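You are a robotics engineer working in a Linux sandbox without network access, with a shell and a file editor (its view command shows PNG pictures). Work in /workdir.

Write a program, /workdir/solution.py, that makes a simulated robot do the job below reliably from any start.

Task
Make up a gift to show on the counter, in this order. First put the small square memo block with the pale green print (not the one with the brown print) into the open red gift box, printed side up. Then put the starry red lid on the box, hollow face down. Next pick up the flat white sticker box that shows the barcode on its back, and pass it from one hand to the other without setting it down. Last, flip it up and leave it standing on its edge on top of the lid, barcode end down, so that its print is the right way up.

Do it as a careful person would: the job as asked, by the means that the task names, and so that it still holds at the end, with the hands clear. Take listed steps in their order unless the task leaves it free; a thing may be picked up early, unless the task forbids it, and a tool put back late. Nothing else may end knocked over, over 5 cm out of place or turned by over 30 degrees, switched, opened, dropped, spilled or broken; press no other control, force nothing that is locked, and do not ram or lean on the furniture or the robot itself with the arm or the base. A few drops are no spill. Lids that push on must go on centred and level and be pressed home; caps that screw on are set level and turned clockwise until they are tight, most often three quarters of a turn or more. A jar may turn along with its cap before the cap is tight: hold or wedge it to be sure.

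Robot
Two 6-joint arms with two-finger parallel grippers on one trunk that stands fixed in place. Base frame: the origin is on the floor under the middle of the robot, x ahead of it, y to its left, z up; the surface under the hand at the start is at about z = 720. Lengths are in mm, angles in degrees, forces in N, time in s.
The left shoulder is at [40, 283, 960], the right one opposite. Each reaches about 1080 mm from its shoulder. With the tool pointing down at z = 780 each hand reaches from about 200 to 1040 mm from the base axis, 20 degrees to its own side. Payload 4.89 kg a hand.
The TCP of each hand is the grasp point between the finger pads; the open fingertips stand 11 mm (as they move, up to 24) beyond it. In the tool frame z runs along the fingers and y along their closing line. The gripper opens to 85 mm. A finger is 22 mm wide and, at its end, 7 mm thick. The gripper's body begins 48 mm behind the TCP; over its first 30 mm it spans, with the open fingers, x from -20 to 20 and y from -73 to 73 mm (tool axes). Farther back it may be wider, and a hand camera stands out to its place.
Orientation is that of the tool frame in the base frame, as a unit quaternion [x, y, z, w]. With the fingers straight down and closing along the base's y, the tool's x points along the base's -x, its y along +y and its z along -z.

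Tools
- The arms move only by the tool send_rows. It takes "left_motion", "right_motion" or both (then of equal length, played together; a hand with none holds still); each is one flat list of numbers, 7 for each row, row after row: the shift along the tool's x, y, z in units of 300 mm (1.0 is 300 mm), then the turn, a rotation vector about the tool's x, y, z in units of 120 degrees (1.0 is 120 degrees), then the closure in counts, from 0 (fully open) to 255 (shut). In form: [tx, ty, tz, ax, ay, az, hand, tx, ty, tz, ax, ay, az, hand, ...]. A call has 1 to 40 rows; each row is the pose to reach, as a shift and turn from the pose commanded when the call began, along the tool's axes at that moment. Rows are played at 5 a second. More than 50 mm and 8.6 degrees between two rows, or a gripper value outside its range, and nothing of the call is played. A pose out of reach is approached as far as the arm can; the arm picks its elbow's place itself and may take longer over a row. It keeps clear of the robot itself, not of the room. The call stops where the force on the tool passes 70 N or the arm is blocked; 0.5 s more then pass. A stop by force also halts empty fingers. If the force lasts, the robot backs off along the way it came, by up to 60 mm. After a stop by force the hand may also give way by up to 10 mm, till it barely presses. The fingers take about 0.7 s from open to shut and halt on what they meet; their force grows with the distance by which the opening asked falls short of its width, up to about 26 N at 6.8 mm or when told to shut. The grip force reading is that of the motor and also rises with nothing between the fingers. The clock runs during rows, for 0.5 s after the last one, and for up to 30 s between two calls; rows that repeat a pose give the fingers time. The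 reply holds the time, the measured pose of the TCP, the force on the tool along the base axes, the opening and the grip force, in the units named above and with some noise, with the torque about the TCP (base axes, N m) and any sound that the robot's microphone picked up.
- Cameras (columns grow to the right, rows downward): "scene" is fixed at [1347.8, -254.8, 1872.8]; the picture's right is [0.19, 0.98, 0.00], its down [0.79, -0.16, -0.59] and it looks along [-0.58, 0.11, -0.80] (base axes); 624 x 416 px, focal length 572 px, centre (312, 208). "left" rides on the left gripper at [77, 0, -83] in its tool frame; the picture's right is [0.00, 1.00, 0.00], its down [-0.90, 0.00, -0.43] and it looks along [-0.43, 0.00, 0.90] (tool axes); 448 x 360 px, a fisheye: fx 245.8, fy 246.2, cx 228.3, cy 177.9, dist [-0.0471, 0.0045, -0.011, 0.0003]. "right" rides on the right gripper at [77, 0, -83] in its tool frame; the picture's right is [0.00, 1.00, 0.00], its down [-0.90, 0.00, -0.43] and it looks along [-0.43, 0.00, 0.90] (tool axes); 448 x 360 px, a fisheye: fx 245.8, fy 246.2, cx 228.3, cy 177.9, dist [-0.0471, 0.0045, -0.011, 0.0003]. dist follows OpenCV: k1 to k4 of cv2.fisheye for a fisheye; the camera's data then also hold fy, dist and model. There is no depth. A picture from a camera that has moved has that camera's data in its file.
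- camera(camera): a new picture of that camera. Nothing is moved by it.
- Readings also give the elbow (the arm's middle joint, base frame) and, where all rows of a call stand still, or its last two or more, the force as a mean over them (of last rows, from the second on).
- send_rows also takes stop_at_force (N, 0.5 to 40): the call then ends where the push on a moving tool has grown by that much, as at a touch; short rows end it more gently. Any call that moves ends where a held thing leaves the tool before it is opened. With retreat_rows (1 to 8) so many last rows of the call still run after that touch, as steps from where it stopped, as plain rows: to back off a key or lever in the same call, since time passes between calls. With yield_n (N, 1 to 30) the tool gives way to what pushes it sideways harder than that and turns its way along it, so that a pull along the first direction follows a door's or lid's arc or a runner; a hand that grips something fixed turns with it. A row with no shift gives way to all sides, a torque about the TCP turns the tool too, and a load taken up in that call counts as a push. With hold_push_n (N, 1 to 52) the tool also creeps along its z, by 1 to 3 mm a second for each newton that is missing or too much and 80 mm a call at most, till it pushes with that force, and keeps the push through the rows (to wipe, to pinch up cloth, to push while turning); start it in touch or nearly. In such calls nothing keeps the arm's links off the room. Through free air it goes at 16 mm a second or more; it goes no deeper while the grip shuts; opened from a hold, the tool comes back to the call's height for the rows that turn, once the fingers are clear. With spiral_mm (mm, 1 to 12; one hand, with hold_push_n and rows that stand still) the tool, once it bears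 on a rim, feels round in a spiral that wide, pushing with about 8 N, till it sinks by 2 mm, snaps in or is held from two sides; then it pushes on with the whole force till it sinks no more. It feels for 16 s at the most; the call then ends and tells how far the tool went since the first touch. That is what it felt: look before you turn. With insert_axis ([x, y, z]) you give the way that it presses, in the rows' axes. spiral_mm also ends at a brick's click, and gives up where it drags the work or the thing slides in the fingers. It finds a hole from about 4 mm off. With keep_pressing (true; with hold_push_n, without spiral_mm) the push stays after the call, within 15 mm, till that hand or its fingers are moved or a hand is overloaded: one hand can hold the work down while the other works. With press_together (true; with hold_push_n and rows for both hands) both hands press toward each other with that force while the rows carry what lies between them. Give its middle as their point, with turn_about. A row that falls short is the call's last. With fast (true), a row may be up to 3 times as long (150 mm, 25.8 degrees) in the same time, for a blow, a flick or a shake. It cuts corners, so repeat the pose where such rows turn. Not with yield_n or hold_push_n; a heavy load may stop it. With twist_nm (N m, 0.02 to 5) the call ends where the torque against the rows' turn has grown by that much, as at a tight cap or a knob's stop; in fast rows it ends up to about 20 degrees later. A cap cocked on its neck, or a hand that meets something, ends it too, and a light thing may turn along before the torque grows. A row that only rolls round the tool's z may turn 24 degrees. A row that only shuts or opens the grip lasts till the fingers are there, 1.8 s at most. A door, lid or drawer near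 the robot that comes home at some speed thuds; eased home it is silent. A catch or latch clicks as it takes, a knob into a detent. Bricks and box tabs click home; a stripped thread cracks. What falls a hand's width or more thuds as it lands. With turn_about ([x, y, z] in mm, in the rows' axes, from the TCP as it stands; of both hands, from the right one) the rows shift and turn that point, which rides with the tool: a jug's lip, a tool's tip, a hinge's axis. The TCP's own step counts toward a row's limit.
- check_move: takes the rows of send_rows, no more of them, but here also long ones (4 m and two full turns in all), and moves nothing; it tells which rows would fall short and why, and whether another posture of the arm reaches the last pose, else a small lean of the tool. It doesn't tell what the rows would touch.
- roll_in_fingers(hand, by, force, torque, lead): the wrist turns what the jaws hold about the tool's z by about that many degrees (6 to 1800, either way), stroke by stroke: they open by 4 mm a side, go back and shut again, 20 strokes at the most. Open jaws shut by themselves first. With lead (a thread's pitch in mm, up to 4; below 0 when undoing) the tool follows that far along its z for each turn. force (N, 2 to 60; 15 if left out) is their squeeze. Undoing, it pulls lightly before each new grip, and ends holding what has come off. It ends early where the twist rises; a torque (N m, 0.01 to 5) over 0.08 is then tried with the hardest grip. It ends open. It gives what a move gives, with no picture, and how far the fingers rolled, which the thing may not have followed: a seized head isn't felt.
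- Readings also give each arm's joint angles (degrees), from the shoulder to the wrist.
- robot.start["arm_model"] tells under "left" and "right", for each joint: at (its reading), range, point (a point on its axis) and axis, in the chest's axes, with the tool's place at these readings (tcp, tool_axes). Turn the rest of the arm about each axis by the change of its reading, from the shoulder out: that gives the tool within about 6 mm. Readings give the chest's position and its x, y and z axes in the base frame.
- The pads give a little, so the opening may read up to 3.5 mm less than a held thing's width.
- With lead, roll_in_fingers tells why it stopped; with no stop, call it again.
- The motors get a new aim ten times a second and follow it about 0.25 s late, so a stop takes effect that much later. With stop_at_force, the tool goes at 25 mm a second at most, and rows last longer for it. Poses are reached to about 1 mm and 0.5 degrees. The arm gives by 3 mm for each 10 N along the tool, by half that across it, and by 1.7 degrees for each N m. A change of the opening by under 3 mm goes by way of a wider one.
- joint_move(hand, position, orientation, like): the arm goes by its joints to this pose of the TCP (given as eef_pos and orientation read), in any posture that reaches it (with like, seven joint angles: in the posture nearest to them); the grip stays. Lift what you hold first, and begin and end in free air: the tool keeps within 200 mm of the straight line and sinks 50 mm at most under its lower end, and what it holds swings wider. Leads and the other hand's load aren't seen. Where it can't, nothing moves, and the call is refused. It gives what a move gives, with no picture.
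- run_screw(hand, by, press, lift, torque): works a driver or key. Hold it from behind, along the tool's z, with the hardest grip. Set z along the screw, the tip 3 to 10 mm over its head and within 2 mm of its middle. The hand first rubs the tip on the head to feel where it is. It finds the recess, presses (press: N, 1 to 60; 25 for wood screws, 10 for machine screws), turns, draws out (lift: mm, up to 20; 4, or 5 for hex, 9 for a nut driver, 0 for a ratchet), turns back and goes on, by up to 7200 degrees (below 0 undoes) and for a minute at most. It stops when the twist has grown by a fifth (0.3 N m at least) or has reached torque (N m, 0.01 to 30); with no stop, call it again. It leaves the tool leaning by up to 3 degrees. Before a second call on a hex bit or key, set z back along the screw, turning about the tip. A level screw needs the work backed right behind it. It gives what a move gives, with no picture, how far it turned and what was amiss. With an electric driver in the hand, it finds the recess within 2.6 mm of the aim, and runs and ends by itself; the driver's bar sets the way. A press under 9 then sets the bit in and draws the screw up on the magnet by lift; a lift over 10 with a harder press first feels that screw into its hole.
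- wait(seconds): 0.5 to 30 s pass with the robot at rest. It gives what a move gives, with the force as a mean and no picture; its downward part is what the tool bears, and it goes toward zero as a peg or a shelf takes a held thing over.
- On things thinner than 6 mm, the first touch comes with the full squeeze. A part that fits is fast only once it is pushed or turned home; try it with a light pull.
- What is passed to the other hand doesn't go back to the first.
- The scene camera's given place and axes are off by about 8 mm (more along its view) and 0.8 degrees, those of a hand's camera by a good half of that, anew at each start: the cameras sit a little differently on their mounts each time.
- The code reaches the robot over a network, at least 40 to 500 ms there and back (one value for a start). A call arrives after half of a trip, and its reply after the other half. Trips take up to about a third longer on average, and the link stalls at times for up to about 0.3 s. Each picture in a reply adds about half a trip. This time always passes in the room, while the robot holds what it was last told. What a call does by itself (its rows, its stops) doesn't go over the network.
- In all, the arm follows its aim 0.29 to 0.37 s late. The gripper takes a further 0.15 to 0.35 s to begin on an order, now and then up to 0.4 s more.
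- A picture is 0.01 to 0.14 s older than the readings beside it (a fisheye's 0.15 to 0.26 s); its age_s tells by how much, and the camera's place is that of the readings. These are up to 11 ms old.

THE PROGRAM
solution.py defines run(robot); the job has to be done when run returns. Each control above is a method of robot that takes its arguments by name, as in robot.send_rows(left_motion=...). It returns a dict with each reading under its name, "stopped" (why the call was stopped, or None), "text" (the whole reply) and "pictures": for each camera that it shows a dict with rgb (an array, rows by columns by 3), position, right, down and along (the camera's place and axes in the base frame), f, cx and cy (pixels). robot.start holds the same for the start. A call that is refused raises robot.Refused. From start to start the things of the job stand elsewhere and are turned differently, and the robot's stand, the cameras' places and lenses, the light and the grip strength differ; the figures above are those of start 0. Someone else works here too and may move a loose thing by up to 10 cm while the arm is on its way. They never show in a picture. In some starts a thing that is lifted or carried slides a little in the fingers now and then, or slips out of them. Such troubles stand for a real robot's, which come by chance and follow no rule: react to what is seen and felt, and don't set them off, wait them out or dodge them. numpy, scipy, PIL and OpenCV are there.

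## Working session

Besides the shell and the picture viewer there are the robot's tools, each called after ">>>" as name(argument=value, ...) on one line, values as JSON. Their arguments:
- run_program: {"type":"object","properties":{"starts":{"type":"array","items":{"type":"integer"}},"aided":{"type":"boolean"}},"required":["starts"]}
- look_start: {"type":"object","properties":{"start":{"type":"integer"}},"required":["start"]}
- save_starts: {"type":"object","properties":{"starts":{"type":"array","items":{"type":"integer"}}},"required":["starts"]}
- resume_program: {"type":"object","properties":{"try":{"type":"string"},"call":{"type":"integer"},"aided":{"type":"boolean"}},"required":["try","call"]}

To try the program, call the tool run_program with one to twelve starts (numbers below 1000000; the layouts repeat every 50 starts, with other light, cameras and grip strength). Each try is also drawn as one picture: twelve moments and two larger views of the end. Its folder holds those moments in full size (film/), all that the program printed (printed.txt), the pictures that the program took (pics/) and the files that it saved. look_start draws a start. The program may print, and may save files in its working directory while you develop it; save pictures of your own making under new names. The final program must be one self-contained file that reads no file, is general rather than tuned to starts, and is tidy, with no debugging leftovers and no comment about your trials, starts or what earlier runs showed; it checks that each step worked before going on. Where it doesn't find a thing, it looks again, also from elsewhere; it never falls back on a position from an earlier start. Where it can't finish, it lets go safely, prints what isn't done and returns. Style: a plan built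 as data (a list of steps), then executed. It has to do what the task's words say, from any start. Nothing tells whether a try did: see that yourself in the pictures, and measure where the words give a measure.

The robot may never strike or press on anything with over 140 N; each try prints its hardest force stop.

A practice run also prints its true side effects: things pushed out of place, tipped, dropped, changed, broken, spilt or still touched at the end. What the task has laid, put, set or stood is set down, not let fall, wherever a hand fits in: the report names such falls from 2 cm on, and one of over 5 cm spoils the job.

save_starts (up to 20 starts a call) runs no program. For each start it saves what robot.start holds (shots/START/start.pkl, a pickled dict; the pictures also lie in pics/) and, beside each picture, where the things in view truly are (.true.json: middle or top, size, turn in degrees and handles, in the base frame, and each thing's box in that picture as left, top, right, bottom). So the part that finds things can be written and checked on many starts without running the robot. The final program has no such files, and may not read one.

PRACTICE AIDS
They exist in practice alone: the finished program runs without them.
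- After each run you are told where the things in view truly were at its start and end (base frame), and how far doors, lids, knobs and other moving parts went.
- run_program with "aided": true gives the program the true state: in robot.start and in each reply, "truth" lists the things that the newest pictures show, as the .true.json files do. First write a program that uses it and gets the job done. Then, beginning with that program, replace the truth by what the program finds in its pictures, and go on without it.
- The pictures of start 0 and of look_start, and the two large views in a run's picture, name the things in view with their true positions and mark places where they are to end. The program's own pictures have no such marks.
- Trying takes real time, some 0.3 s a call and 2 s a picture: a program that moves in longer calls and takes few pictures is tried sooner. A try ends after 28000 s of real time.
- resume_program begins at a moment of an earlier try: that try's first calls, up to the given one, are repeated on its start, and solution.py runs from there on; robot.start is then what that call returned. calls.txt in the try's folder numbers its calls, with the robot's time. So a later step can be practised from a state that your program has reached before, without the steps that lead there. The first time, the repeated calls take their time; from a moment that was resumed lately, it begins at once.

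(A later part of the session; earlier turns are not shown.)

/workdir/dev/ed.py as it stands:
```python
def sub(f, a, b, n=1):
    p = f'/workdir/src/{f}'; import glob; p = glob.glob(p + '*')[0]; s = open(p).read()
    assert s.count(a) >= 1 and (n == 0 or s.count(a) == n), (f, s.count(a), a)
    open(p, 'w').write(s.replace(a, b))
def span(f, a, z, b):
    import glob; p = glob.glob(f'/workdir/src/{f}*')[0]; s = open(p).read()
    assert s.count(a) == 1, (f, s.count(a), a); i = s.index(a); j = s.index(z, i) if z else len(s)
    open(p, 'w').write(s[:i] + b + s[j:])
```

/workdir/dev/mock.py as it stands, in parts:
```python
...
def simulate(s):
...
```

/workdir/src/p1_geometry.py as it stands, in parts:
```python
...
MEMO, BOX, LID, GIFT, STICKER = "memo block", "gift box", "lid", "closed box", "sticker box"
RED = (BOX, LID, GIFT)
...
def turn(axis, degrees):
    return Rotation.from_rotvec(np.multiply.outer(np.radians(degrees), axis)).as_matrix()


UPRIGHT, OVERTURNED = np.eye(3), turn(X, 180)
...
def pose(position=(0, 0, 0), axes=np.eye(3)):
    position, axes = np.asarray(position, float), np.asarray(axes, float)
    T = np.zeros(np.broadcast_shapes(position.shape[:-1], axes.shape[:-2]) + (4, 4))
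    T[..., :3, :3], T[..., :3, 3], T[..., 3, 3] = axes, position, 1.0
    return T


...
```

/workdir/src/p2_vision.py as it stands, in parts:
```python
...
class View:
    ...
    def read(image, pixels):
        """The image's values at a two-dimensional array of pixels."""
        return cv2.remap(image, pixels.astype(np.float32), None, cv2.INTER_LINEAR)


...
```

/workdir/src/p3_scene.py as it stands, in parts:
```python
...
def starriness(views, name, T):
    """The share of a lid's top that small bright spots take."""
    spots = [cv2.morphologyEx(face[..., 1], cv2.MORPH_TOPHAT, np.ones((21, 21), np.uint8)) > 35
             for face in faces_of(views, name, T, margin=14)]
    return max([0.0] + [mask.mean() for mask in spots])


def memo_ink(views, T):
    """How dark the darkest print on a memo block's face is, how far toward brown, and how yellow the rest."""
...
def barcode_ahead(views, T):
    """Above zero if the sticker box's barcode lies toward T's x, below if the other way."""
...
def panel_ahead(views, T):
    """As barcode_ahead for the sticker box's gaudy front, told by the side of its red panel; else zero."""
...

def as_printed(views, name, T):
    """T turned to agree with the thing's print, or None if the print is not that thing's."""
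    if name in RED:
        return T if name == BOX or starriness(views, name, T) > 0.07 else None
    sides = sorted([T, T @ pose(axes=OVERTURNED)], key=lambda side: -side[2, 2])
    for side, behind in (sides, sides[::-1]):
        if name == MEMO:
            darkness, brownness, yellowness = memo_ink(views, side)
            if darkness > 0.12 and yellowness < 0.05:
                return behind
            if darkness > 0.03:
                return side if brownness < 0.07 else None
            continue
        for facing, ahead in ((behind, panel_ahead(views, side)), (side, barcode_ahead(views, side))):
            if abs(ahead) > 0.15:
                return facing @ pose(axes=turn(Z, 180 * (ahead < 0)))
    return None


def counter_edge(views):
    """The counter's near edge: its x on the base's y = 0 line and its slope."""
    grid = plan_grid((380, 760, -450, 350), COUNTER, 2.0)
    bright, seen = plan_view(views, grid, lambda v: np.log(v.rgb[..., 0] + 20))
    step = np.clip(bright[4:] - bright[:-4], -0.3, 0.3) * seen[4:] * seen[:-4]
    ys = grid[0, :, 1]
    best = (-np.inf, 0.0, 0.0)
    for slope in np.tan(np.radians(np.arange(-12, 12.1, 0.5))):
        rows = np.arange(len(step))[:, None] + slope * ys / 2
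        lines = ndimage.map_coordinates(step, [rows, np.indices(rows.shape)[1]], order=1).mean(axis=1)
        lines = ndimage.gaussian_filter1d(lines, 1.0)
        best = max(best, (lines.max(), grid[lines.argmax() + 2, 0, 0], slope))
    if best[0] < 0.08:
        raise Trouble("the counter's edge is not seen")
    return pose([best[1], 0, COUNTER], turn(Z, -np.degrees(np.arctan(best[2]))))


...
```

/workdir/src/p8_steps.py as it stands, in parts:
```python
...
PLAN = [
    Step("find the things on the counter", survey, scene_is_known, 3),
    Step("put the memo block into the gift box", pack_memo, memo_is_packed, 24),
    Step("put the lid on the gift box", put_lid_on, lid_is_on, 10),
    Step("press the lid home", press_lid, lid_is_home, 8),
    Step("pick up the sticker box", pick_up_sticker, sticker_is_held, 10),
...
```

```bash
cd /workdir; export OMP_NUM_THREADS=1 OPENBLAS_NUM_THREADS=1; python - <<'E'
exec(open('/workdir/dev/ed.py').read())
span('p3','def as_printed(views, name, T):','def counter_edge','''def memo_facing(views, side, behind):
    """Which way a memo block lies, going by the face on `side`: the green front or the grey back."""
    darkness, brownness, yellowness = memo_ink(views, side)
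    if darkness > 0.03 and brownness < 0.07:
        if yellowness > brownness + 0.06:
            return side
        if darkness > 0.08:
            return behind
    return None


def sticker_facing(views, side, behind):
    """Which way the sticker box lies, going by the face on `side`."""
    for facing, ahead in ((behind, panel_ahead(views, side)), (side, barcode_ahead(views, side))):
        if abs(ahead) > 0.15:
            return facing @ pose(axes=turn(Z, 180 * (ahead < 0)))
    return None


def as_printed(views, name, T):
    """T turned to agree with the thing's print, or None if the print is not that thing's."""
    if name in RED:
        return T if name == BOX or starriness(views, name, T) > 0.07 else None
    facing = memo_facing if name == MEMO else sticker_facing
    upper, lower = sorted([T, T @ pose(axes=OVERTURNED)], key=lambda side: -side[2, 2])
    found = facing(views, upper, lower)
    return facing(views, lower, upper) if found is None else found


''')
E
cat > /tmp/t11.py <<'E'
exec(open('/workdir/dev/mock.py').read().split("if __name__")[0])
_lay=layout
def layout(s,base=None):
    S=_lay(s,base);S.things[MEMO]=fix(S);return S
glob.glob=lambda *a:[]
PLAN[2:]=[]
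for nm,fix in (('inbox',lambda S:S.things[BOX]@pose([5,11,-15],OVERTURNED)),('inbox corner',lambda S:S.things[BOX]@pose([30,-15,-15],turn(Z,4)@OVERTURNED)),('counter',lambda S:S.things[MEMO]@pose(axes=OVERTURNED)),('edge inbox',lambda S:S.things[BOX]@pose([5,35,9],turn(X,90)))):
    print(nm)
    for s in (0,4,9): simulate(s)
E
time python /tmp/t11.py
```

```text
< truncated: earlier output is in /tmp/bash_jobs.1000/9c0c25c6c928/stdout >
y to take the memo block
0 FAIL e558 t0 cpu151  | 
put the memo block into the gift box: no way to take the memo block
put the memo block into the gift box: no way to take the memo block
put the memo block into the gift box: no way to take the memo block
put the memo block into the gift box: no way to take the memo block
put the memo block into the gift box: no way to take the memo block
put the memo block into the gift box: no way to take the memo block
put the memo block into the gift box: no way to take the memo block
put the memo block into the gift box: no way to take the memo block
put the memo block into the gift box: no way to take the memo block
put the memo block into the gift box: no way to take the memo block
put the memo block into the gift box: no way to take the memo block
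put the memo block into the gift box: no way to take the memo block
put the memo block into the gift box: no way to take the memo block
put the memo block into the gift box: no way to take the memo block
put the memo block into the gift box: no way to take the memo block
put the memo block into the gift box: no way to take the memo block
put the memo block into the gift box: no way to take the memo block
put the memo block into the gift box: no way to take the memo block
put the memo block into the gift box: no way to take the memo block
put the memo block into the gift box: no way to take the memo block
put the memo block into the gift box: no way to take the memo block
put the memo block into the gift box: no way to take the memo block
put the memo block into the gift box: no way to take the memo block
put the memo block into the gift box: no way to take the memo block
4 FAIL e560 t0 cpu164  | 
put the memo block into the gift box: no way to take the memo block
put the memo block into the gift box: no way to take the memo block
put the memo block into the gift box: no way to take the memo block
put the memo block into the gift box: no way to take the memo block
put the memo block into the gift box: no way to take the memo block
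put the memo block into the gift box: no way to take the memo block
put the memo block into the gift box: no way to take the memo block
put the memo block into the gift box: no way to take the memo block
put the memo block into the gift box: no way to take the memo block
put the memo block into the gift box: no way to take the memo block
put the memo block into the gift box: no way to take the memo block
put the memo block into the gift box: no way to take the memo block
put the memo block into the gift box: no way to take the memo block
put the memo block into the gift box: no way to take the memo block
put the memo block into the gift box: no way to take the memo block
put the memo block into the gift box: no way to take the memo block
put the memo block into the gift box: no way to take the memo block
put the memo block into the gift box: no way to take the memo block
put the memo block into the gift box: no way to take the memo block
put the memo block into the gift box: no way to take the memo block
put the memo block into the gift box: no way to take the memo block
put the memo block into the gift box: no way to take the memo block
put the memo block into the gift box: no way to take the memo block
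put the memo block into the gift box: no way to take the memo block
9 FAIL e558 t0 cpu159  | 
inbox corner
0 OK e558 t106 cpu21 jnt-16 clut93 cnt23 own80 thg79 link237 hand405 | mem-slidel:23.8 mem-shiftl:29.1 [routel5.7/116] mem-shiftr:4.4 mem-putr:0.4
4 OK e560 t90 cpu19 jnt6 clut23 cnt34 own41 thg77 link223 hand333 | mem-slider:27.8 mem-shiftr:5.4 mem-putl:0.6 [routel1.0/2]
9 OK e558 t80 cpu18 jnt-38 clut61 cnt15 own66 thg79 link227 hand311 | mem-slidel:14.4 mem-shiftr:6.0 mem-putr:1.1 [router9.7/136]
counter
0 OK e558 t68 cpu13 jnt-37 clut60 cnt15 own65 thg77 link252 hand425 | mem-shiftr:7.3 mem-putr:3.1 [router0.0/135]
4 OK e560 t57 cpu9 jnt6 clut90 cnt34 own41 thg84 link226 hand269 | mem-shiftl:4.7 mem-putl:0.6
Still running in the background as job /tmp/bash_jobs.1000/9c0c25c6c928 (pid 9335).
```

```bash
cd /workdir; cat /tmp/bash_jobs.1000/9c0c25c6c928/stdout 2>/dev/null | tail -60; cat /tmp/bash_jobs.1000/9c0c25c6c928/rc 2>/dev/null; wc -l src/*.py; nproc; cat /tmp/t11.py
```

```text
put the memo block into the gift box: no way to take the memo block
put the memo block into the gift box: no way to take the memo block
0 FAIL e558 t0 cpu151  | 
put the memo block into the gift box: no way to take the memo block
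put the memo block into the gift box: no way to take the memo block
put the memo block into the gift box: no way to take the memo block
put the memo block into the gift box: no way to take the memo block
put the memo block into the gift box: no way to take the memo block
put the memo block into the gift box: no way to take the memo block
put the memo block into the gift box: no way to take the memo block
put the memo block into the gift box: no way to take the memo block
put the memo block into the gift box: no way to take the memo block
put the memo block into the gift box: no way to take the memo block
put the memo block into the gift box: no way to take the memo block
put the memo block into the gift box: no way to take the memo block
put the memo block into the gift box: no way to take the memo block
put the memo block into the gift box: no way to take the memo block
put the memo block into the gift box: no way to take the memo block
put the memo block into the gift box: no way to take the memo block
put the memo block into the gift box: no way to take the memo block
put the memo block into the gift box: no way to take the memo block
put the memo block into the gift box: no way to take the memo block
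put the memo block into the gift box: no way to take the memo block
put the memo block into the gift box: no way to take the memo block
put the memo block into the gift box: no way to take the memo block
put the memo block into the gift box: no way to take the memo block
put the memo block into the gift box: no way to take the memo block
4 FAIL e560 t0 cpu164  | 
put the memo block into the gift box: no way to take the memo block
put the memo block into the gift box: no way to take the memo block
put the memo block into the gift box: no way to take the memo block
put the memo block into the gift box: no way to take the memo block
put the memo block into the gift box: no way to take the memo block
put the memo block into the gift box: no way to take the memo block
put the memo block into the gift box: no way to take the memo block
put the memo block into the gift box: no way to take the memo block
put the memo block into the gift box: no way to take the memo block
put the memo block into the gift box: no way to take the memo block
put the memo block into the gift box: no way to take the memo block
put the memo block into the gift box: no way to take the memo block
put the memo block into the gift box: no way to take the memo block
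put the memo block into the gift box: no way to take the memo block
put the memo block into the gift box: no way to take the memo block
put the memo block into the gift box: no way to take the memo block
put the memo block into the gift box: no way to take the memo block
put the memo block into the gift box: no way to take the memo block
put the memo block into the gift box: no way to take the memo block
put the memo block into the gift box: no way to take the memo block
put the memo block into the gift box: no way to take the memo block
put the memo block into the gift box: no way to take the memo block
put the memo block into the gift box: no way to take the memo block
put the memo block into the gift box: no way to take the memo block
9 FAIL e558 t0 cpu159  | 
inbox corner
0 OK e558 t106 cpu21 jnt-16 clut93 cnt23 own80 thg79 link237 hand405 | mem-slidel:23.8 mem-shiftl:29.1 [routel5.7/116] mem-shiftr:4.4 mem-putr:0.4
4 OK e560 t90 cpu19 jnt6 clut23 cnt34 own41 thg77 link223 hand333 | mem-slider:27.8 mem-shiftr:5.4 mem-putl:0.6 [routel1.0/2]
9 OK e558 t80 cpu18 jnt-38 clut61 cnt15 own66 thg79 link227 hand311 | mem-slidel:14.4 mem-shiftr:6.0 mem-putr:1.1 [router9.7/136]
counter
0 OK e558 t68 cpu13 jnt-37 clut60 cnt15 own65 thg77 link252 hand425 | mem-shiftr:7.3 mem-putr:3.1 [router0.0/135]
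4 OK e560 t57 cpu9 jnt6 clut90 cnt34 own41 thg84 link226 hand269 | mem-shiftl:4.7 mem-putl:0.6
  259 src/p1_geometry.py
  329 src/p2_vision.py
  155 src/p3_scene.py
  123 src/p4_arms.py
  118 src/p5_work.py
  304 src/p6_moves.py
  361 src/p7_worker.py
  552 src/p8_steps.py
 2201 total
2
exec(open('/workdir/dev/mock.py').read().split("if __name__")[0])
_lay=layout
def layout(s,base=None):
    S=_lay(s,base);S.things[MEMO]=fix(S);return S
glob.glob=lambda *a:[]
PLAN[2:]=[]
for nm,fix in (('inbox',lambda S:S.things[BOX]@pose([5,11,-15],OVERTURNED)),('inbox corner',lambda S:S.things[BOX]@pose([30,-15,-15],turn(Z,4)@OVERTURNED)),('counter',lambda S:S.things[MEMO]@pose(axes=OVERTURNED)),('edge inbox',lambda S:S.things[BOX]@pose([5,35,9],turn(X,90)))):
    print(nm)
    for s in (0,4,9): simulate(s)
```

```bash
cd /workdir; cat src/p8_steps.py
```

```text
# ------------------------------------------------------------------------ looking round


def survey(work):
    """Finds the things and maps the counter; the scene camera counts only if it agrees with the others."""
    views, overview = work.survey_views()
    things, edge = make_out(views), counter_edge(views)
    calibrate([*views, overview], things, ["scene"], (16, 9, 5, 3, 2))
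    if sum(judge([overview], name, T).sure for name, T in things.items()) > 2:
        views.append(overview)
    else:
        work.arms.distrusted.add("scene")
    LOG("scene camera", work.arms.distrusted, overview.clear.mean(), [judge([overview], name, T) for name, T in things.items()])
    work.scene = Scene(things, edge, Clutter(views, things, edge))


def scene_is_known(work):
    return work.scene is not None


# ---------------------------------------------------------------------- the memo block


def pick_up_memo(work):
    scene = work.scene
    places = places_in_box(scene)
    faults = scene.snugness(MEMO, places)
    move = easiest([move for hand in HANDS for move in ways_to(scene, memo_holds(hand), places, faults)],
                   "take the memo block")
    if move.kind == "slide":
        return work.slide(move)
    (hand, (grip, _)), = move.holds.way(move.index).items()
    work.park(OTHER[hand])
    work.travel(hand, backed(scene.things[MEMO] @ grip, HOVER), JAW)
    if work.glance(MEMO, [hand]):
        work.arms.move({hand: backed(scene.things[MEMO] @ grip, 35)}, 20)
        work.feel_way({hand: scene.things[MEMO] @ grip})
        work.grasp(hand, MEMO, scene.things[MEMO])
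        work.arms.move({hand: shifted(work.arms.tool(hand), RISE * Z)}, 15)
        work.check_grip(hand)
        if move.kind == "shift":
            work.put_down(hand, move.target)


def pack_memo(work):
    scene, hand = work.scene, work.holder(MEMO)
    if hand is None:
        return pick_up_memo(work)
    move = work.best_place(hand, places_in_box(scene), 0.0, MEMO_SPAN)
    if move.strain > 3 * AGAIN:
        return work.put_aside(hand)
    work.travel(hand, work.tool_for(hand, shifted(move.target, (RISE + 10) * Z)))
    if work.glance(BOX, [hand]):
        target = min(places_in_box(scene), key=lambda T: sum(apart(T, move.target)))
        work.arms.move({hand: work.tool_for(hand, shifted(target, RISE * Z))}, 10)
        work.touch_down(hand, work.tool_for(hand, target), 20)
        work.let_go(hand, MEMO_RELEASE)


def memo_is_packed(work):
    """Whether the memo block is seen to lie in the box with its green print up."""
    things = work.scene.things

    def in_box(T):
        return T is not None and T[2, 2] > 0.9 and distance_to_block(place(T), things[BOX], SIZE[BOX]) < -5

    if not in_box(things.get(MEMO)):
        return False
    hand = min(HANDS, key=lambda hand: np.linalg.norm(place(work.arms.tool(hand)) - place(things[BOX])))
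    work.go_look(hand, things[BOX])
    views = work.look([hand])
    work.locate(BOX, views)
    if not in_box(search(views, MEMO, [bed_under(MEMO, places_in_box(work.scene)[0], 110)], {})):
        work.miss(MEMO)
    del things[MEMO]
    return True


# ----------------------------------------------------------------------------- the lid

SQUEEZE = {"hold_push_n": 16, "press_together": True}
BEARING = 3.5


def lid_route(scene, holds, start, target):
    """The freest way to carry the lid to just over the target: its strain and its corners."""
    options = []
    for height, nearer in product((RISE + 10, RISE + 30, RISE + 60), (0, 60, 130)):
        first, last = (shifted(on_counter(LID, T), height * Z) for T in (start, target))
        ways = [first, shifted(between(first, last, 0.5), -nearer * X), last]
        route = np.concatenate([between(A, B, np.linspace(0, 1, 10)) for A, B in zip(ways, ways[1:])])
        strain = holds.strain(scene, route)[0] + scene.crowding(moved_balls(route, thing_balls(LID)), [LID])
        jump = max(np.abs(np.diff(joints(hand, route @ grips[0]), axis=0)).max() for hand, grips in holds.grips.items())
        options.append((strain.max() + NEVER * (jump > 45) + (height + nearer - RISE) / 150,
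                        [*ways, shifted(target, 28 * Z)]))
    return min(options, key=lambda option: option[0])


def held_lid(work):
    return between(*(work.load_pose(hand) for hand in HANDS), 0.5)


def spread_hands(work, lid, by):
    outward = work.across(lid) * by
    work.arms.move_off({hand: shifted(work.arms.tool(hand), MIRROR[hand][1] * outward) for hand in HANDS}, 3)


def carry_lid(work, target, mm=4.0):
    """Carries the lid between the hands, a few rows at a time, as long as it stays there."""
    while True:
        starts = {hand: work.load_pose(hand) for hand in HANDS}
        distance, angle = np.max([apart(work.arms.tool(hand), work.tool_for(hand, target)) for hand in HANDS], axis=0)
        rows = int(max(distance / mm, angle / 2)) + 2
        shares = np.arange(1, rows + 1)[:10] / rows
        paths = {hand: work.tool_for(hand, between(start, target, shares)) for hand, start in starts.items()}
        work.arms.play(paths, **SQUEEZE)
        if not work.squeezing():
            raise Trouble("the lid slipped from between the hands")
        if max(apart(work.arms.tool(hand), path[-1])[0] for hand, path in paths.items()) > 8:
            raise Trouble("the lid cannot be carried further")
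        if rows <= len(shares):
            return


def squeeze_lid(work, way):
    """Takes the lid between the hands; tells whether it was still where it was planned for."""
    arms, things = work.arms, work.scene.things
    for hand in sorted(HANDS, key=lambda hand: np.linalg.norm(place(arms.tool(hand)) - place(things[LID]))):
        work.travel(hand, shifted(things[LID], RISE * Z) @ way[hand][0], way[hand][1])
    if not work.glance(LID, HANDS):
        return False
    lid = things[LID]
    arms.move({hand: shifted(lid, 30 * Z) @ grip for hand, (grip, _) in way.items()}, 15)
    work.feel_way({hand: lid @ grip for hand, (grip, _) in way.items()})
    work.confirm(LID, HANDS)
    spread_hands(work, lid, 2 - LID_GAP)
    arms.stay(HANDS, 8, **SQUEEZE)
    felt = {hand: shifted(arms.tool(hand) @ inverse(grip), MIRROR[hand][1] * (LID_GAP + 0.5) * work.across(lid))
            for hand, (grip, _) in way.items()}
    LOG("squeezed", [err(T, lid) for T in felt.values()])
    if apart(*felt.values())[0] > 7:
        spread_hands(work, lid, LID_GAP)
        raise Trouble("the lid is not between the hands")
    broad = [T for hand, T in felt.items() if way[hand][1]]
    off = inverse(lid) @ between(broad[0], broad[-1], 0.5)
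    for hand in HANDS:
        work.take(hand, LID, lid @ pose(place(off) * [1, 1, 0], turn(Z, heading(off))))
    return True


def follow_lid(work):
    """Measures how far the lid has slid sideways between the hands."""
    lid = held_lid(work)
    sideways = np.abs(np.cross(Z, work.across(lid) @ lid[:3, :3])).round()
    views = work.arms.look(HANDS)
    fit = fit_thing(views, LID, lid, np.array([*(10 * sideways), 0, 0, 0]), (20, 10, 5, 3))
    LOG("in hand", err(fit.pose, lid), fit)
    if fit.support > 0.5:
        for hand in HANDS:
            work.take(hand, LID, work.load_pose(hand) @ inverse(lid) @ fit.pose)


def lower_lid(work, target, top):
    """Lowers the lid from `top` over the target till it bears; gives that height and the wrench."""
    carry_lid(work, shifted(target, top * Z), 2)
    free = work.arms.wrench(place(target))
    for height in np.arange(top - 3.5, -10, -3.5):
        carry_lid(work, shifted(target, height * Z), 2)
        load = work.arms.wrench(place(target)) - free
        if load[2] > BEARING:
            LOG("lay", height, load.round(1), err(held_lid(work), target))
            return height, load
    raise Trouble("nothing bears the lid")


def release_lid(work, at):
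    work.loads.clear()
    work.scene.things[LID] = at
    spread_hands(work, at, LID_GAP + 3)
    work.arms.move_off({hand: shifted(work.arms.tool(hand), RISE * Z) for hand in HANDS}, 15)


def lay_lid(work, target):
    lower_lid(work, target, 12)
    release_lid(work, target)


def ease_over_rim(work, seat):
    """Lowers the lid onto the box, edging toward the side where it bears on the rim."""
    for _ in range(7):
        height, load = lower_lid(work, seat, SIZE[LID][2] + 4)
        if height < 7:
            return seat
        carry_lid(work, shifted(seat, (SIZE[LID][2] + 4) * Z), 2)
        seat = shifted(seat, 1.7 * unit(np.array([-load[4], load[3], 0])))
    raise Trouble("the lid does not go over the rim")


def bring_lid(work, target):
    for corner in lid_route(work.scene, work.hold_on(LID), held_lid(work), target)[1]:
        carry_lid(work, corner)


def put_lid_aside(work):
    scene, hold = work.scene, work.hold_on(LID)
    spots = free_spots(scene, LID)
    detours = np.array([apart(held_lid(work), spot) for spot in spots]) @ [1 / 200, 1 / 60]
    moves = best_moves(hold.lifting_strain(scene, spots) + detours, "put", hold, spots, 6)
    for move in moves:
        move.strain += lid_route(scene, hold, held_lid(work), move.target)[0]
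    target = easiest(moves, "set the lid down").target
    bring_lid(work, target)
    lay_lid(work, target)


def seat_lid(work, seat):
    """With the lid held over the box: makes sure that the box is still there, and lays the lid on it."""
    things = work.scene.things
    follow_lid(work)
    work.notice_moves(work.look(["scene"]))
    if min(sum(apart(T, seat)) for T in seats_on(things[BOX])) > 6:
        raise Trouble("the gift box has been moved")
    release_lid(work, ease_over_rim(work, seat))
    things[GIFT] = on_counter(GIFT, things.pop(LID))
    del things[BOX]


def nudge_box(work, move):
    """Draws the open box a little way over the counter by one of its walls."""
    arms, things = work.arms, work.scene.things
    (hand, (grip, opening)), = move.holds.way(move.index).items()
    work.park(OTHER[hand])
    work.travel(hand, backed(things[BOX] @ grip, HOVER), opening)
    if work.glance(BOX, [hand]):
        arms.move({hand: backed(things[BOX] @ grip, 35)}, 20)
        work.feel_way({hand: things[BOX] @ grip})
        arms.grip(hand, 0.0)
        work.box_nudged = True
        arms.move({hand: shifted(move.target @ grip, Z)}, 4, 2)
        things[BOX] = move.target
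        arms.grip(hand, opening)
        work.withdraw(hand)


def measure_box(work):
    views = []
    for hand in sorted(HANDS, key=lambda hand: -apart(work.arms.tool(hand), PARKED[hand])[0]):
        work.park(OTHER[hand])
        work.go_look(hand, work.scene.things[BOX], 260)
        views += work.look([hand])
    if not work.locate(BOX, views):
        work.miss(BOX)


def put_lid_on(work):
    scene, holds = work.scene, lid_holds()
    if work.holder(LID):
        return put_lid_aside(work)
    measure_box(work)
    work.park(*HANDS)
    moves = ways_to(scene, holds, seats_on(scene.things[BOX]))
    for move in moves:
        if move.kind != "slide" and move.strain < TOO_TIGHT:
            move.strain += lid_route(scene, move.holds[[move.index]], scene.things[LID], move.target)[0] / 2
    if not work.box_nudged and min(move.strain for move in moves) > AGAIN:
        moves += box_nudges(scene, holds)
    move = easiest(moves, "bring the lid to the box")
    if move.kind == "slide":
        work.slide(move)
    elif move.kind == "nudge":
        nudge_box(work, move)
    elif squeeze_lid(work, move.holds.way(move.index)):
        bring_lid(work, move.target)
        (seat_lid if move.kind == "put" else lay_lid)(work, move.target)


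def lid_is_on(work):
    if GIFT not in work.scene.things:
        return False
    work.glance(GIFT, HANDS)
    return True


def press_lid(work):
    """Presses on the lid's middle; a lid that stays proud is put on anew."""
    scene, arms, things = work.scene, work.arms, work.scene.things
    if GIFT not in things:
        return put_lid_on(work)
    gift, moves = on_counter(GIFT, things[GIFT]), []
    for hand in HANDS:
        holds = top_holds(GIFT, gift, hand)
        tools = gift @ holds.grips[hand]
        swing = np.abs(joints(hand, tools) - joints(hand, arms.tool(hand))).max(axis=-1)
        faults = 3 * (1 + tools[:, 2, 2]) + swing / 300
        moves += best_moves(holds.lifting_strain(scene, gift[None]) + faults[:, None], "press", holds, gift[None])
    move = easiest(moves, "press the lid")
    (hand, (grip, opening)), = move.holds.way(move.index).items()
    work.park(OTHER[hand])
    work.travel(hand, backed(gift @ grip, HOVER), opening)
    if not work.glance(GIFT, [hand]):
        return
    goal = on_counter(GIFT, things[GIFT]) @ grip
    arms.move({hand: shifted(goal, 30 * Z)}, 20)
    work.touch_down(hand, goal, 22)
    arms.stay([hand], 8, hold_push_n=12)
    work.lid_home = place(arms.tool(hand))[2] < place(goal)[2] + 2
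    LOG("proud", place(arms.tool(hand))[2] - place(goal)[2])
    arms.move_off({hand: shifted(arms.tool(hand), 20 * Z)}, 8)
    work.withdraw(hand)
    if not work.lid_home:
        things[BOX] = on_counter(BOX, things.pop(GIFT))
        things[LID] = shifted(things[BOX] @ LID_ON_BOX, 9 * Z)
        work.miss(LID)


def lid_is_home(work):
    return work.lid_home


# --------------------------------------------------------------------- the sticker box


def pinch_strain(scene, holds, poses):
    (hand,) = holds.grips
    return np.maximum(holds.lifting_strain(scene, poses), holds.backed(hand, PINCH_APPROACH).strain(scene, poses))


def standing_faults(scene, holds):
    """For each pinch, the strain of the best way to stand the sticker box on the lid with it."""
    (grips,) = holds.grips.values()
    stands, faults = stands_on_lid(scene)
    along, aside, _ = place(grips).T
    lever = (aside / 60) ** 2 + 2 * (np.maximum(along + 55, 0) / 60) ** 2
    return (pinch_strain(scene, holds, stands) + faults).min(axis=1) + lever


def giving_faults(hand, holds):
    """For each pinch, how much it is in the way of the other hand at the box's top end."""
    along, aside, _ = place(holds.grips[hand]).T
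    slant = holds.grips[hand][:, 1, 2]
    own_side = MIRROR[hand][1]
    return (along < -50) * (np.maximum(42 - own_side * aside, 0) / 30 + np.maximum(own_side * slant + 0.4, 0))


def taking_strain(scene, holds, poses):
    """The strain of pinching the sticker box where it lies, more so where the wrist has to rise beside something."""
    (grips,) = holds.grips.values()
    wrists = place(backed(poses @ grips[:, None], HAND_LENGTH)) + 150 * Z
    return pinch_strain(scene, holds, poses) + 5 * np.maximum(1 - scene.clutter.distance(wrists) / 250, 0)


def ways_to_pinch(scene, receiver):
    """Pinches on the sticker box where it is, and slides that bring it to where it can be pinched."""
    sticker = scene.things[STICKER]
    inside = carried(inverse(scene.edge), place(sticker)[None])[0, 0]
    offsets = np.array([scene.edge[:3, :3] @ [OVER_EDGE - inside, aside, 0] for aside in range(-400, 401, 40)])
    targets, tight = slid(scene, STICKER, offsets)
    moves, onward = [], []
    for hand in HANDS:
        holds = sticker_holds(hand)
        faults = standing_faults(scene, holds) if hand == receiver else (
            giving_faults(hand, holds) + 4 * AGAIN * (receiver is not None))
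        moves += best_moves(taking_strain(scene, holds, sticker[None]) + faults[:, None], "pinch", holds, sticker[None])
        onward.append((taking_strain(scene, holds, targets) + faults[:, None]).min(axis=0))
    if not lies_on_counter(STICKER, sticker):
        return moves + slides_off(scene, STICKER)
    faults = np.min(onward, axis=0) + tight + np.linalg.norm(offsets, axis=1) / 150 + AGAIN
    return moves * int(inside < OVER_EDGE + 10) + slides(scene, STICKER, targets, faults)


def pick_up_sticker(work):
    """Slides the sticker box till it stands out over the counter's edge, and pinches it there."""
    scene, arms = work.scene, work.arms
    sticker = scene.things[STICKER]
    move = easiest(ways_to_pinch(scene, work.receiver), "take the sticker box")
    if move.kind == "slide":
        return work.slide(move)
    (hand, (grip, opening)), = move.holds.way(move.index).items()
    work.park(OTHER[hand])
    work.travel(hand, backed(sticker @ grip, PINCH_APPROACH), opening)
    work.go_look(OTHER[hand], sticker, 330)
    if work.glance(STICKER, [OTHER[hand]]):
        work.park(OTHER[hand])
        arms.move({hand: backed(scene.things[STICKER] @ grip, PINCH_APPROACH - 10)}, 10)
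        work.feel_way({hand: scene.things[STICKER] @ grip})
        work.grasp(hand, STICKER, scene.things[STICKER])
        arms.move({hand: shifted(arms.tool(hand), 50 * Z)}, 10)
        work.check_grip(hand)


def sticker_is_held(work):
    return work.holder(STICKER) is not None


def choose_meeting(work, giver, poses):
    """The best of these poses to pass the sticker box at, and the other hand's pinch."""
    scene, taker = work.scene, OTHER[giver]
    offer = inverse(work.loads[giver][1])
    holds = sticker_holds(taker)
    grippers = (moved_balls(grips, gripper_balls(PINCH_OPENING)) for grips in (holds.grips[taker], offer))
    faults = standing_faults(scene, holds) + strain_of(room_between(*grippers, wary=10))
    usable = np.argsort(faults)[:70]
    pairs = Holds.of(STICKER, [{giver: (offer, PINCH_OPENING), **holds.way(index)} for index in usable])
    own = scene.crowding(moved_balls(poses, thing_balls(STICKER))) + (place(poses)[:, 2] - COUNTER) / 200
    reach = strain_of(joint_room(joints(taker, poses @ pairs.grips[taker][:, None])) / 25) + faults[usable, None]
    near = np.argsort(own + scene.strain(giver, poses @ offer, PINCH_OPENING) + reach.min(axis=0))[:100]
    poses, own = poses[near], own[near]
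    stages = [pairs, *(pairs.backed(hand, PINCH_APPROACH) for hand in HANDS)]
    table = np.max([stage.strain(scene, poses) for stage in stages], axis=0) + reach[:, near] + own
    return easiest(best_moves(table, "pass", pairs, poses), "pass the sticker box")


def pass_sticker(work):
    scene, arms = work.scene, work.arms
    if not sticker_is_held(work):
        return pick_up_sticker(work)
    giver = work.holder(STICKER)
    taker = OTHER[giver]
    rest = UPRIGHT if work.load_pose(giver)[2, 2] > 0 else OVERTURNED
    poses = np.array([scene.edge @ pose([x, y, z], turn(Z, yaw) @ rest) for x, y, z, yaw in product(
        (60, 120, 180, 240), range(-200, 201, 50), (120, 160, 210, 240), range(0, 360, 15))])
    work.park(taker)
    work.travel(giver, work.tool_for(giver, choose_meeting(work, giver, poses).target))
    work.go_look(taker, work.load_pose(giver), 330)
    work.follow_sticker(giver)
    move = choose_meeting(work, giver, work.load_pose(giver)[None])
    grip, opening = move.holds.way(move.index)[taker]
    work.travel(taker, backed(move.target @ grip, PINCH_APPROACH), opening)
    work.check_grip(giver)
    work.feel_way({taker: move.target @ grip})
    work.grasp(taker, STICKER, work.load_pose(giver))
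    work.receiver = taker
    del work.loads[giver]
    arms.grip(giver, opening)
    arms.move_off({giver: backed(arms.tool(giver), PINCH_APPROACH)}, 12)


def sticker_is_passed(work):
    return work.receiver is not None


def stand_sticker(work):
    scene, hand = work.scene, work.receiver
    if work.holder(STICKER) != hand:
        return pass_sticker(work)
    other = OTHER[hand]
    work.park(other)
    move = work.best_place(hand, *stands_on_lid(scene), PINCH_OPENING)
    if move.strain > TOO_TIGHT:
        return work.put_aside(hand)
    work.travel(hand, work.tool_for(hand, shifted(move.target, 45 * Z)))
    work.go_look(other, move.target, 340)
    if work.glance(GIFT, [other]):
        target = min(stands_on_lid(scene)[0], key=lambda T: apart(T, move.target)[1])
        work.follow_sticker(hand)
        work.arms.move({hand: work.tool_for(hand, shifted(target, 35 * Z))}, 8, 3)
        work.touch_down(hand, work.tool_for(hand, target), 20)
        work.confirm(GIFT, [other])
        work.let_go(hand, PINCH_OPENING)
        scene.things[STICKER] = target


def sticker_stands(work):
    """Whether the sticker box is seen to stand on the lid with its barcode end down."""
    things = work.scene.things

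    def in_place(T):
        return T[2, 0] < -0.99 and apart(T, stands_on_lid(work.scene)[0][0])[0] < 20

    if STICKER not in things or not in_place(things[STICKER]):
        return False
    work.park(work.receiver)
    work.go_look(OTHER[work.receiver], things[STICKER], 340)
    fit = fit_thing(work.look(CAMERAS), STICKER, things[STICKER], freedom(things[STICKER]))
    LOG("stands", err(fit.pose, things[STICKER]), fit)
    if fit.support < 0.55 or not in_place(fit.pose):
        work.miss(STICKER)
    return True


# ---------------------------------------------------------------------------- the plan


def clear_hands(work):
    """Sets down whatever is still held, and takes the hands away."""
    if work.holder(LID):
        put_lid_aside(work)
    for hand in list(work.loads):
        work.put_aside(hand)
    work.park(*HANDS)


def hands_are_clear(work):
    return all(work.is_parked(hand) for hand in HANDS)


@dataclass
class Step:
    """`act` is gone through, `goes` times at most, until `done` holds."""

    title: str
    act: Callable
    done: Callable
    goes: int


PLAN = [
    Step("find the things on the counter", survey, scene_is_known, 3),
    Step("put the memo block into the gift box", pack_memo, memo_is_packed, 24),
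    Step("put the lid on the gift box", put_lid_on, lid_is_on, 10),
    Step("press the lid home", press_lid, lid_is_home, 8),
    Step("pick up the sticker box", pick_up_sticker, sticker_is_held, 10),
    Step("pass the sticker box to the other hand", pass_sticker, sticker_is_passed, 10),
    Step("stand the sticker box on the lid", stand_sticker, sticker_stands, 10),
    Step("take the hands away", clear_hands, hands_are_clear, 4),
]


def carry_out(step, work, troubles):
    troubled = False
    for _ in range(step.goes):
        try:
            if work.scene:
                if troubled:
                    work.recover()
                work.find_lost()
                if troubled and step.done(work):
                    return True
            troubled = False
            step.act(work)
            if step.done(work):
                return True
        except troubles as trouble:
            print(f"{step.title}: {trouble}")
            troubled = True
    return False


def run(robot):
    work, troubles = Worker(robot), (Trouble, robot.Refused)
    for index, step in enumerate(PLAN):
        if not carry_out(step, work, troubles):
            if work.scene:
                work.lost.clear()
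                carry_out(PLAN[-1], work, troubles)
            print("Not done:", "; ".join(step.title for step in PLAN[index:-1] or PLAN[-1:]))
            return
        for spots in work.scene.shunned.values():
            spots.clear()
    print("The gift is made up.")
```

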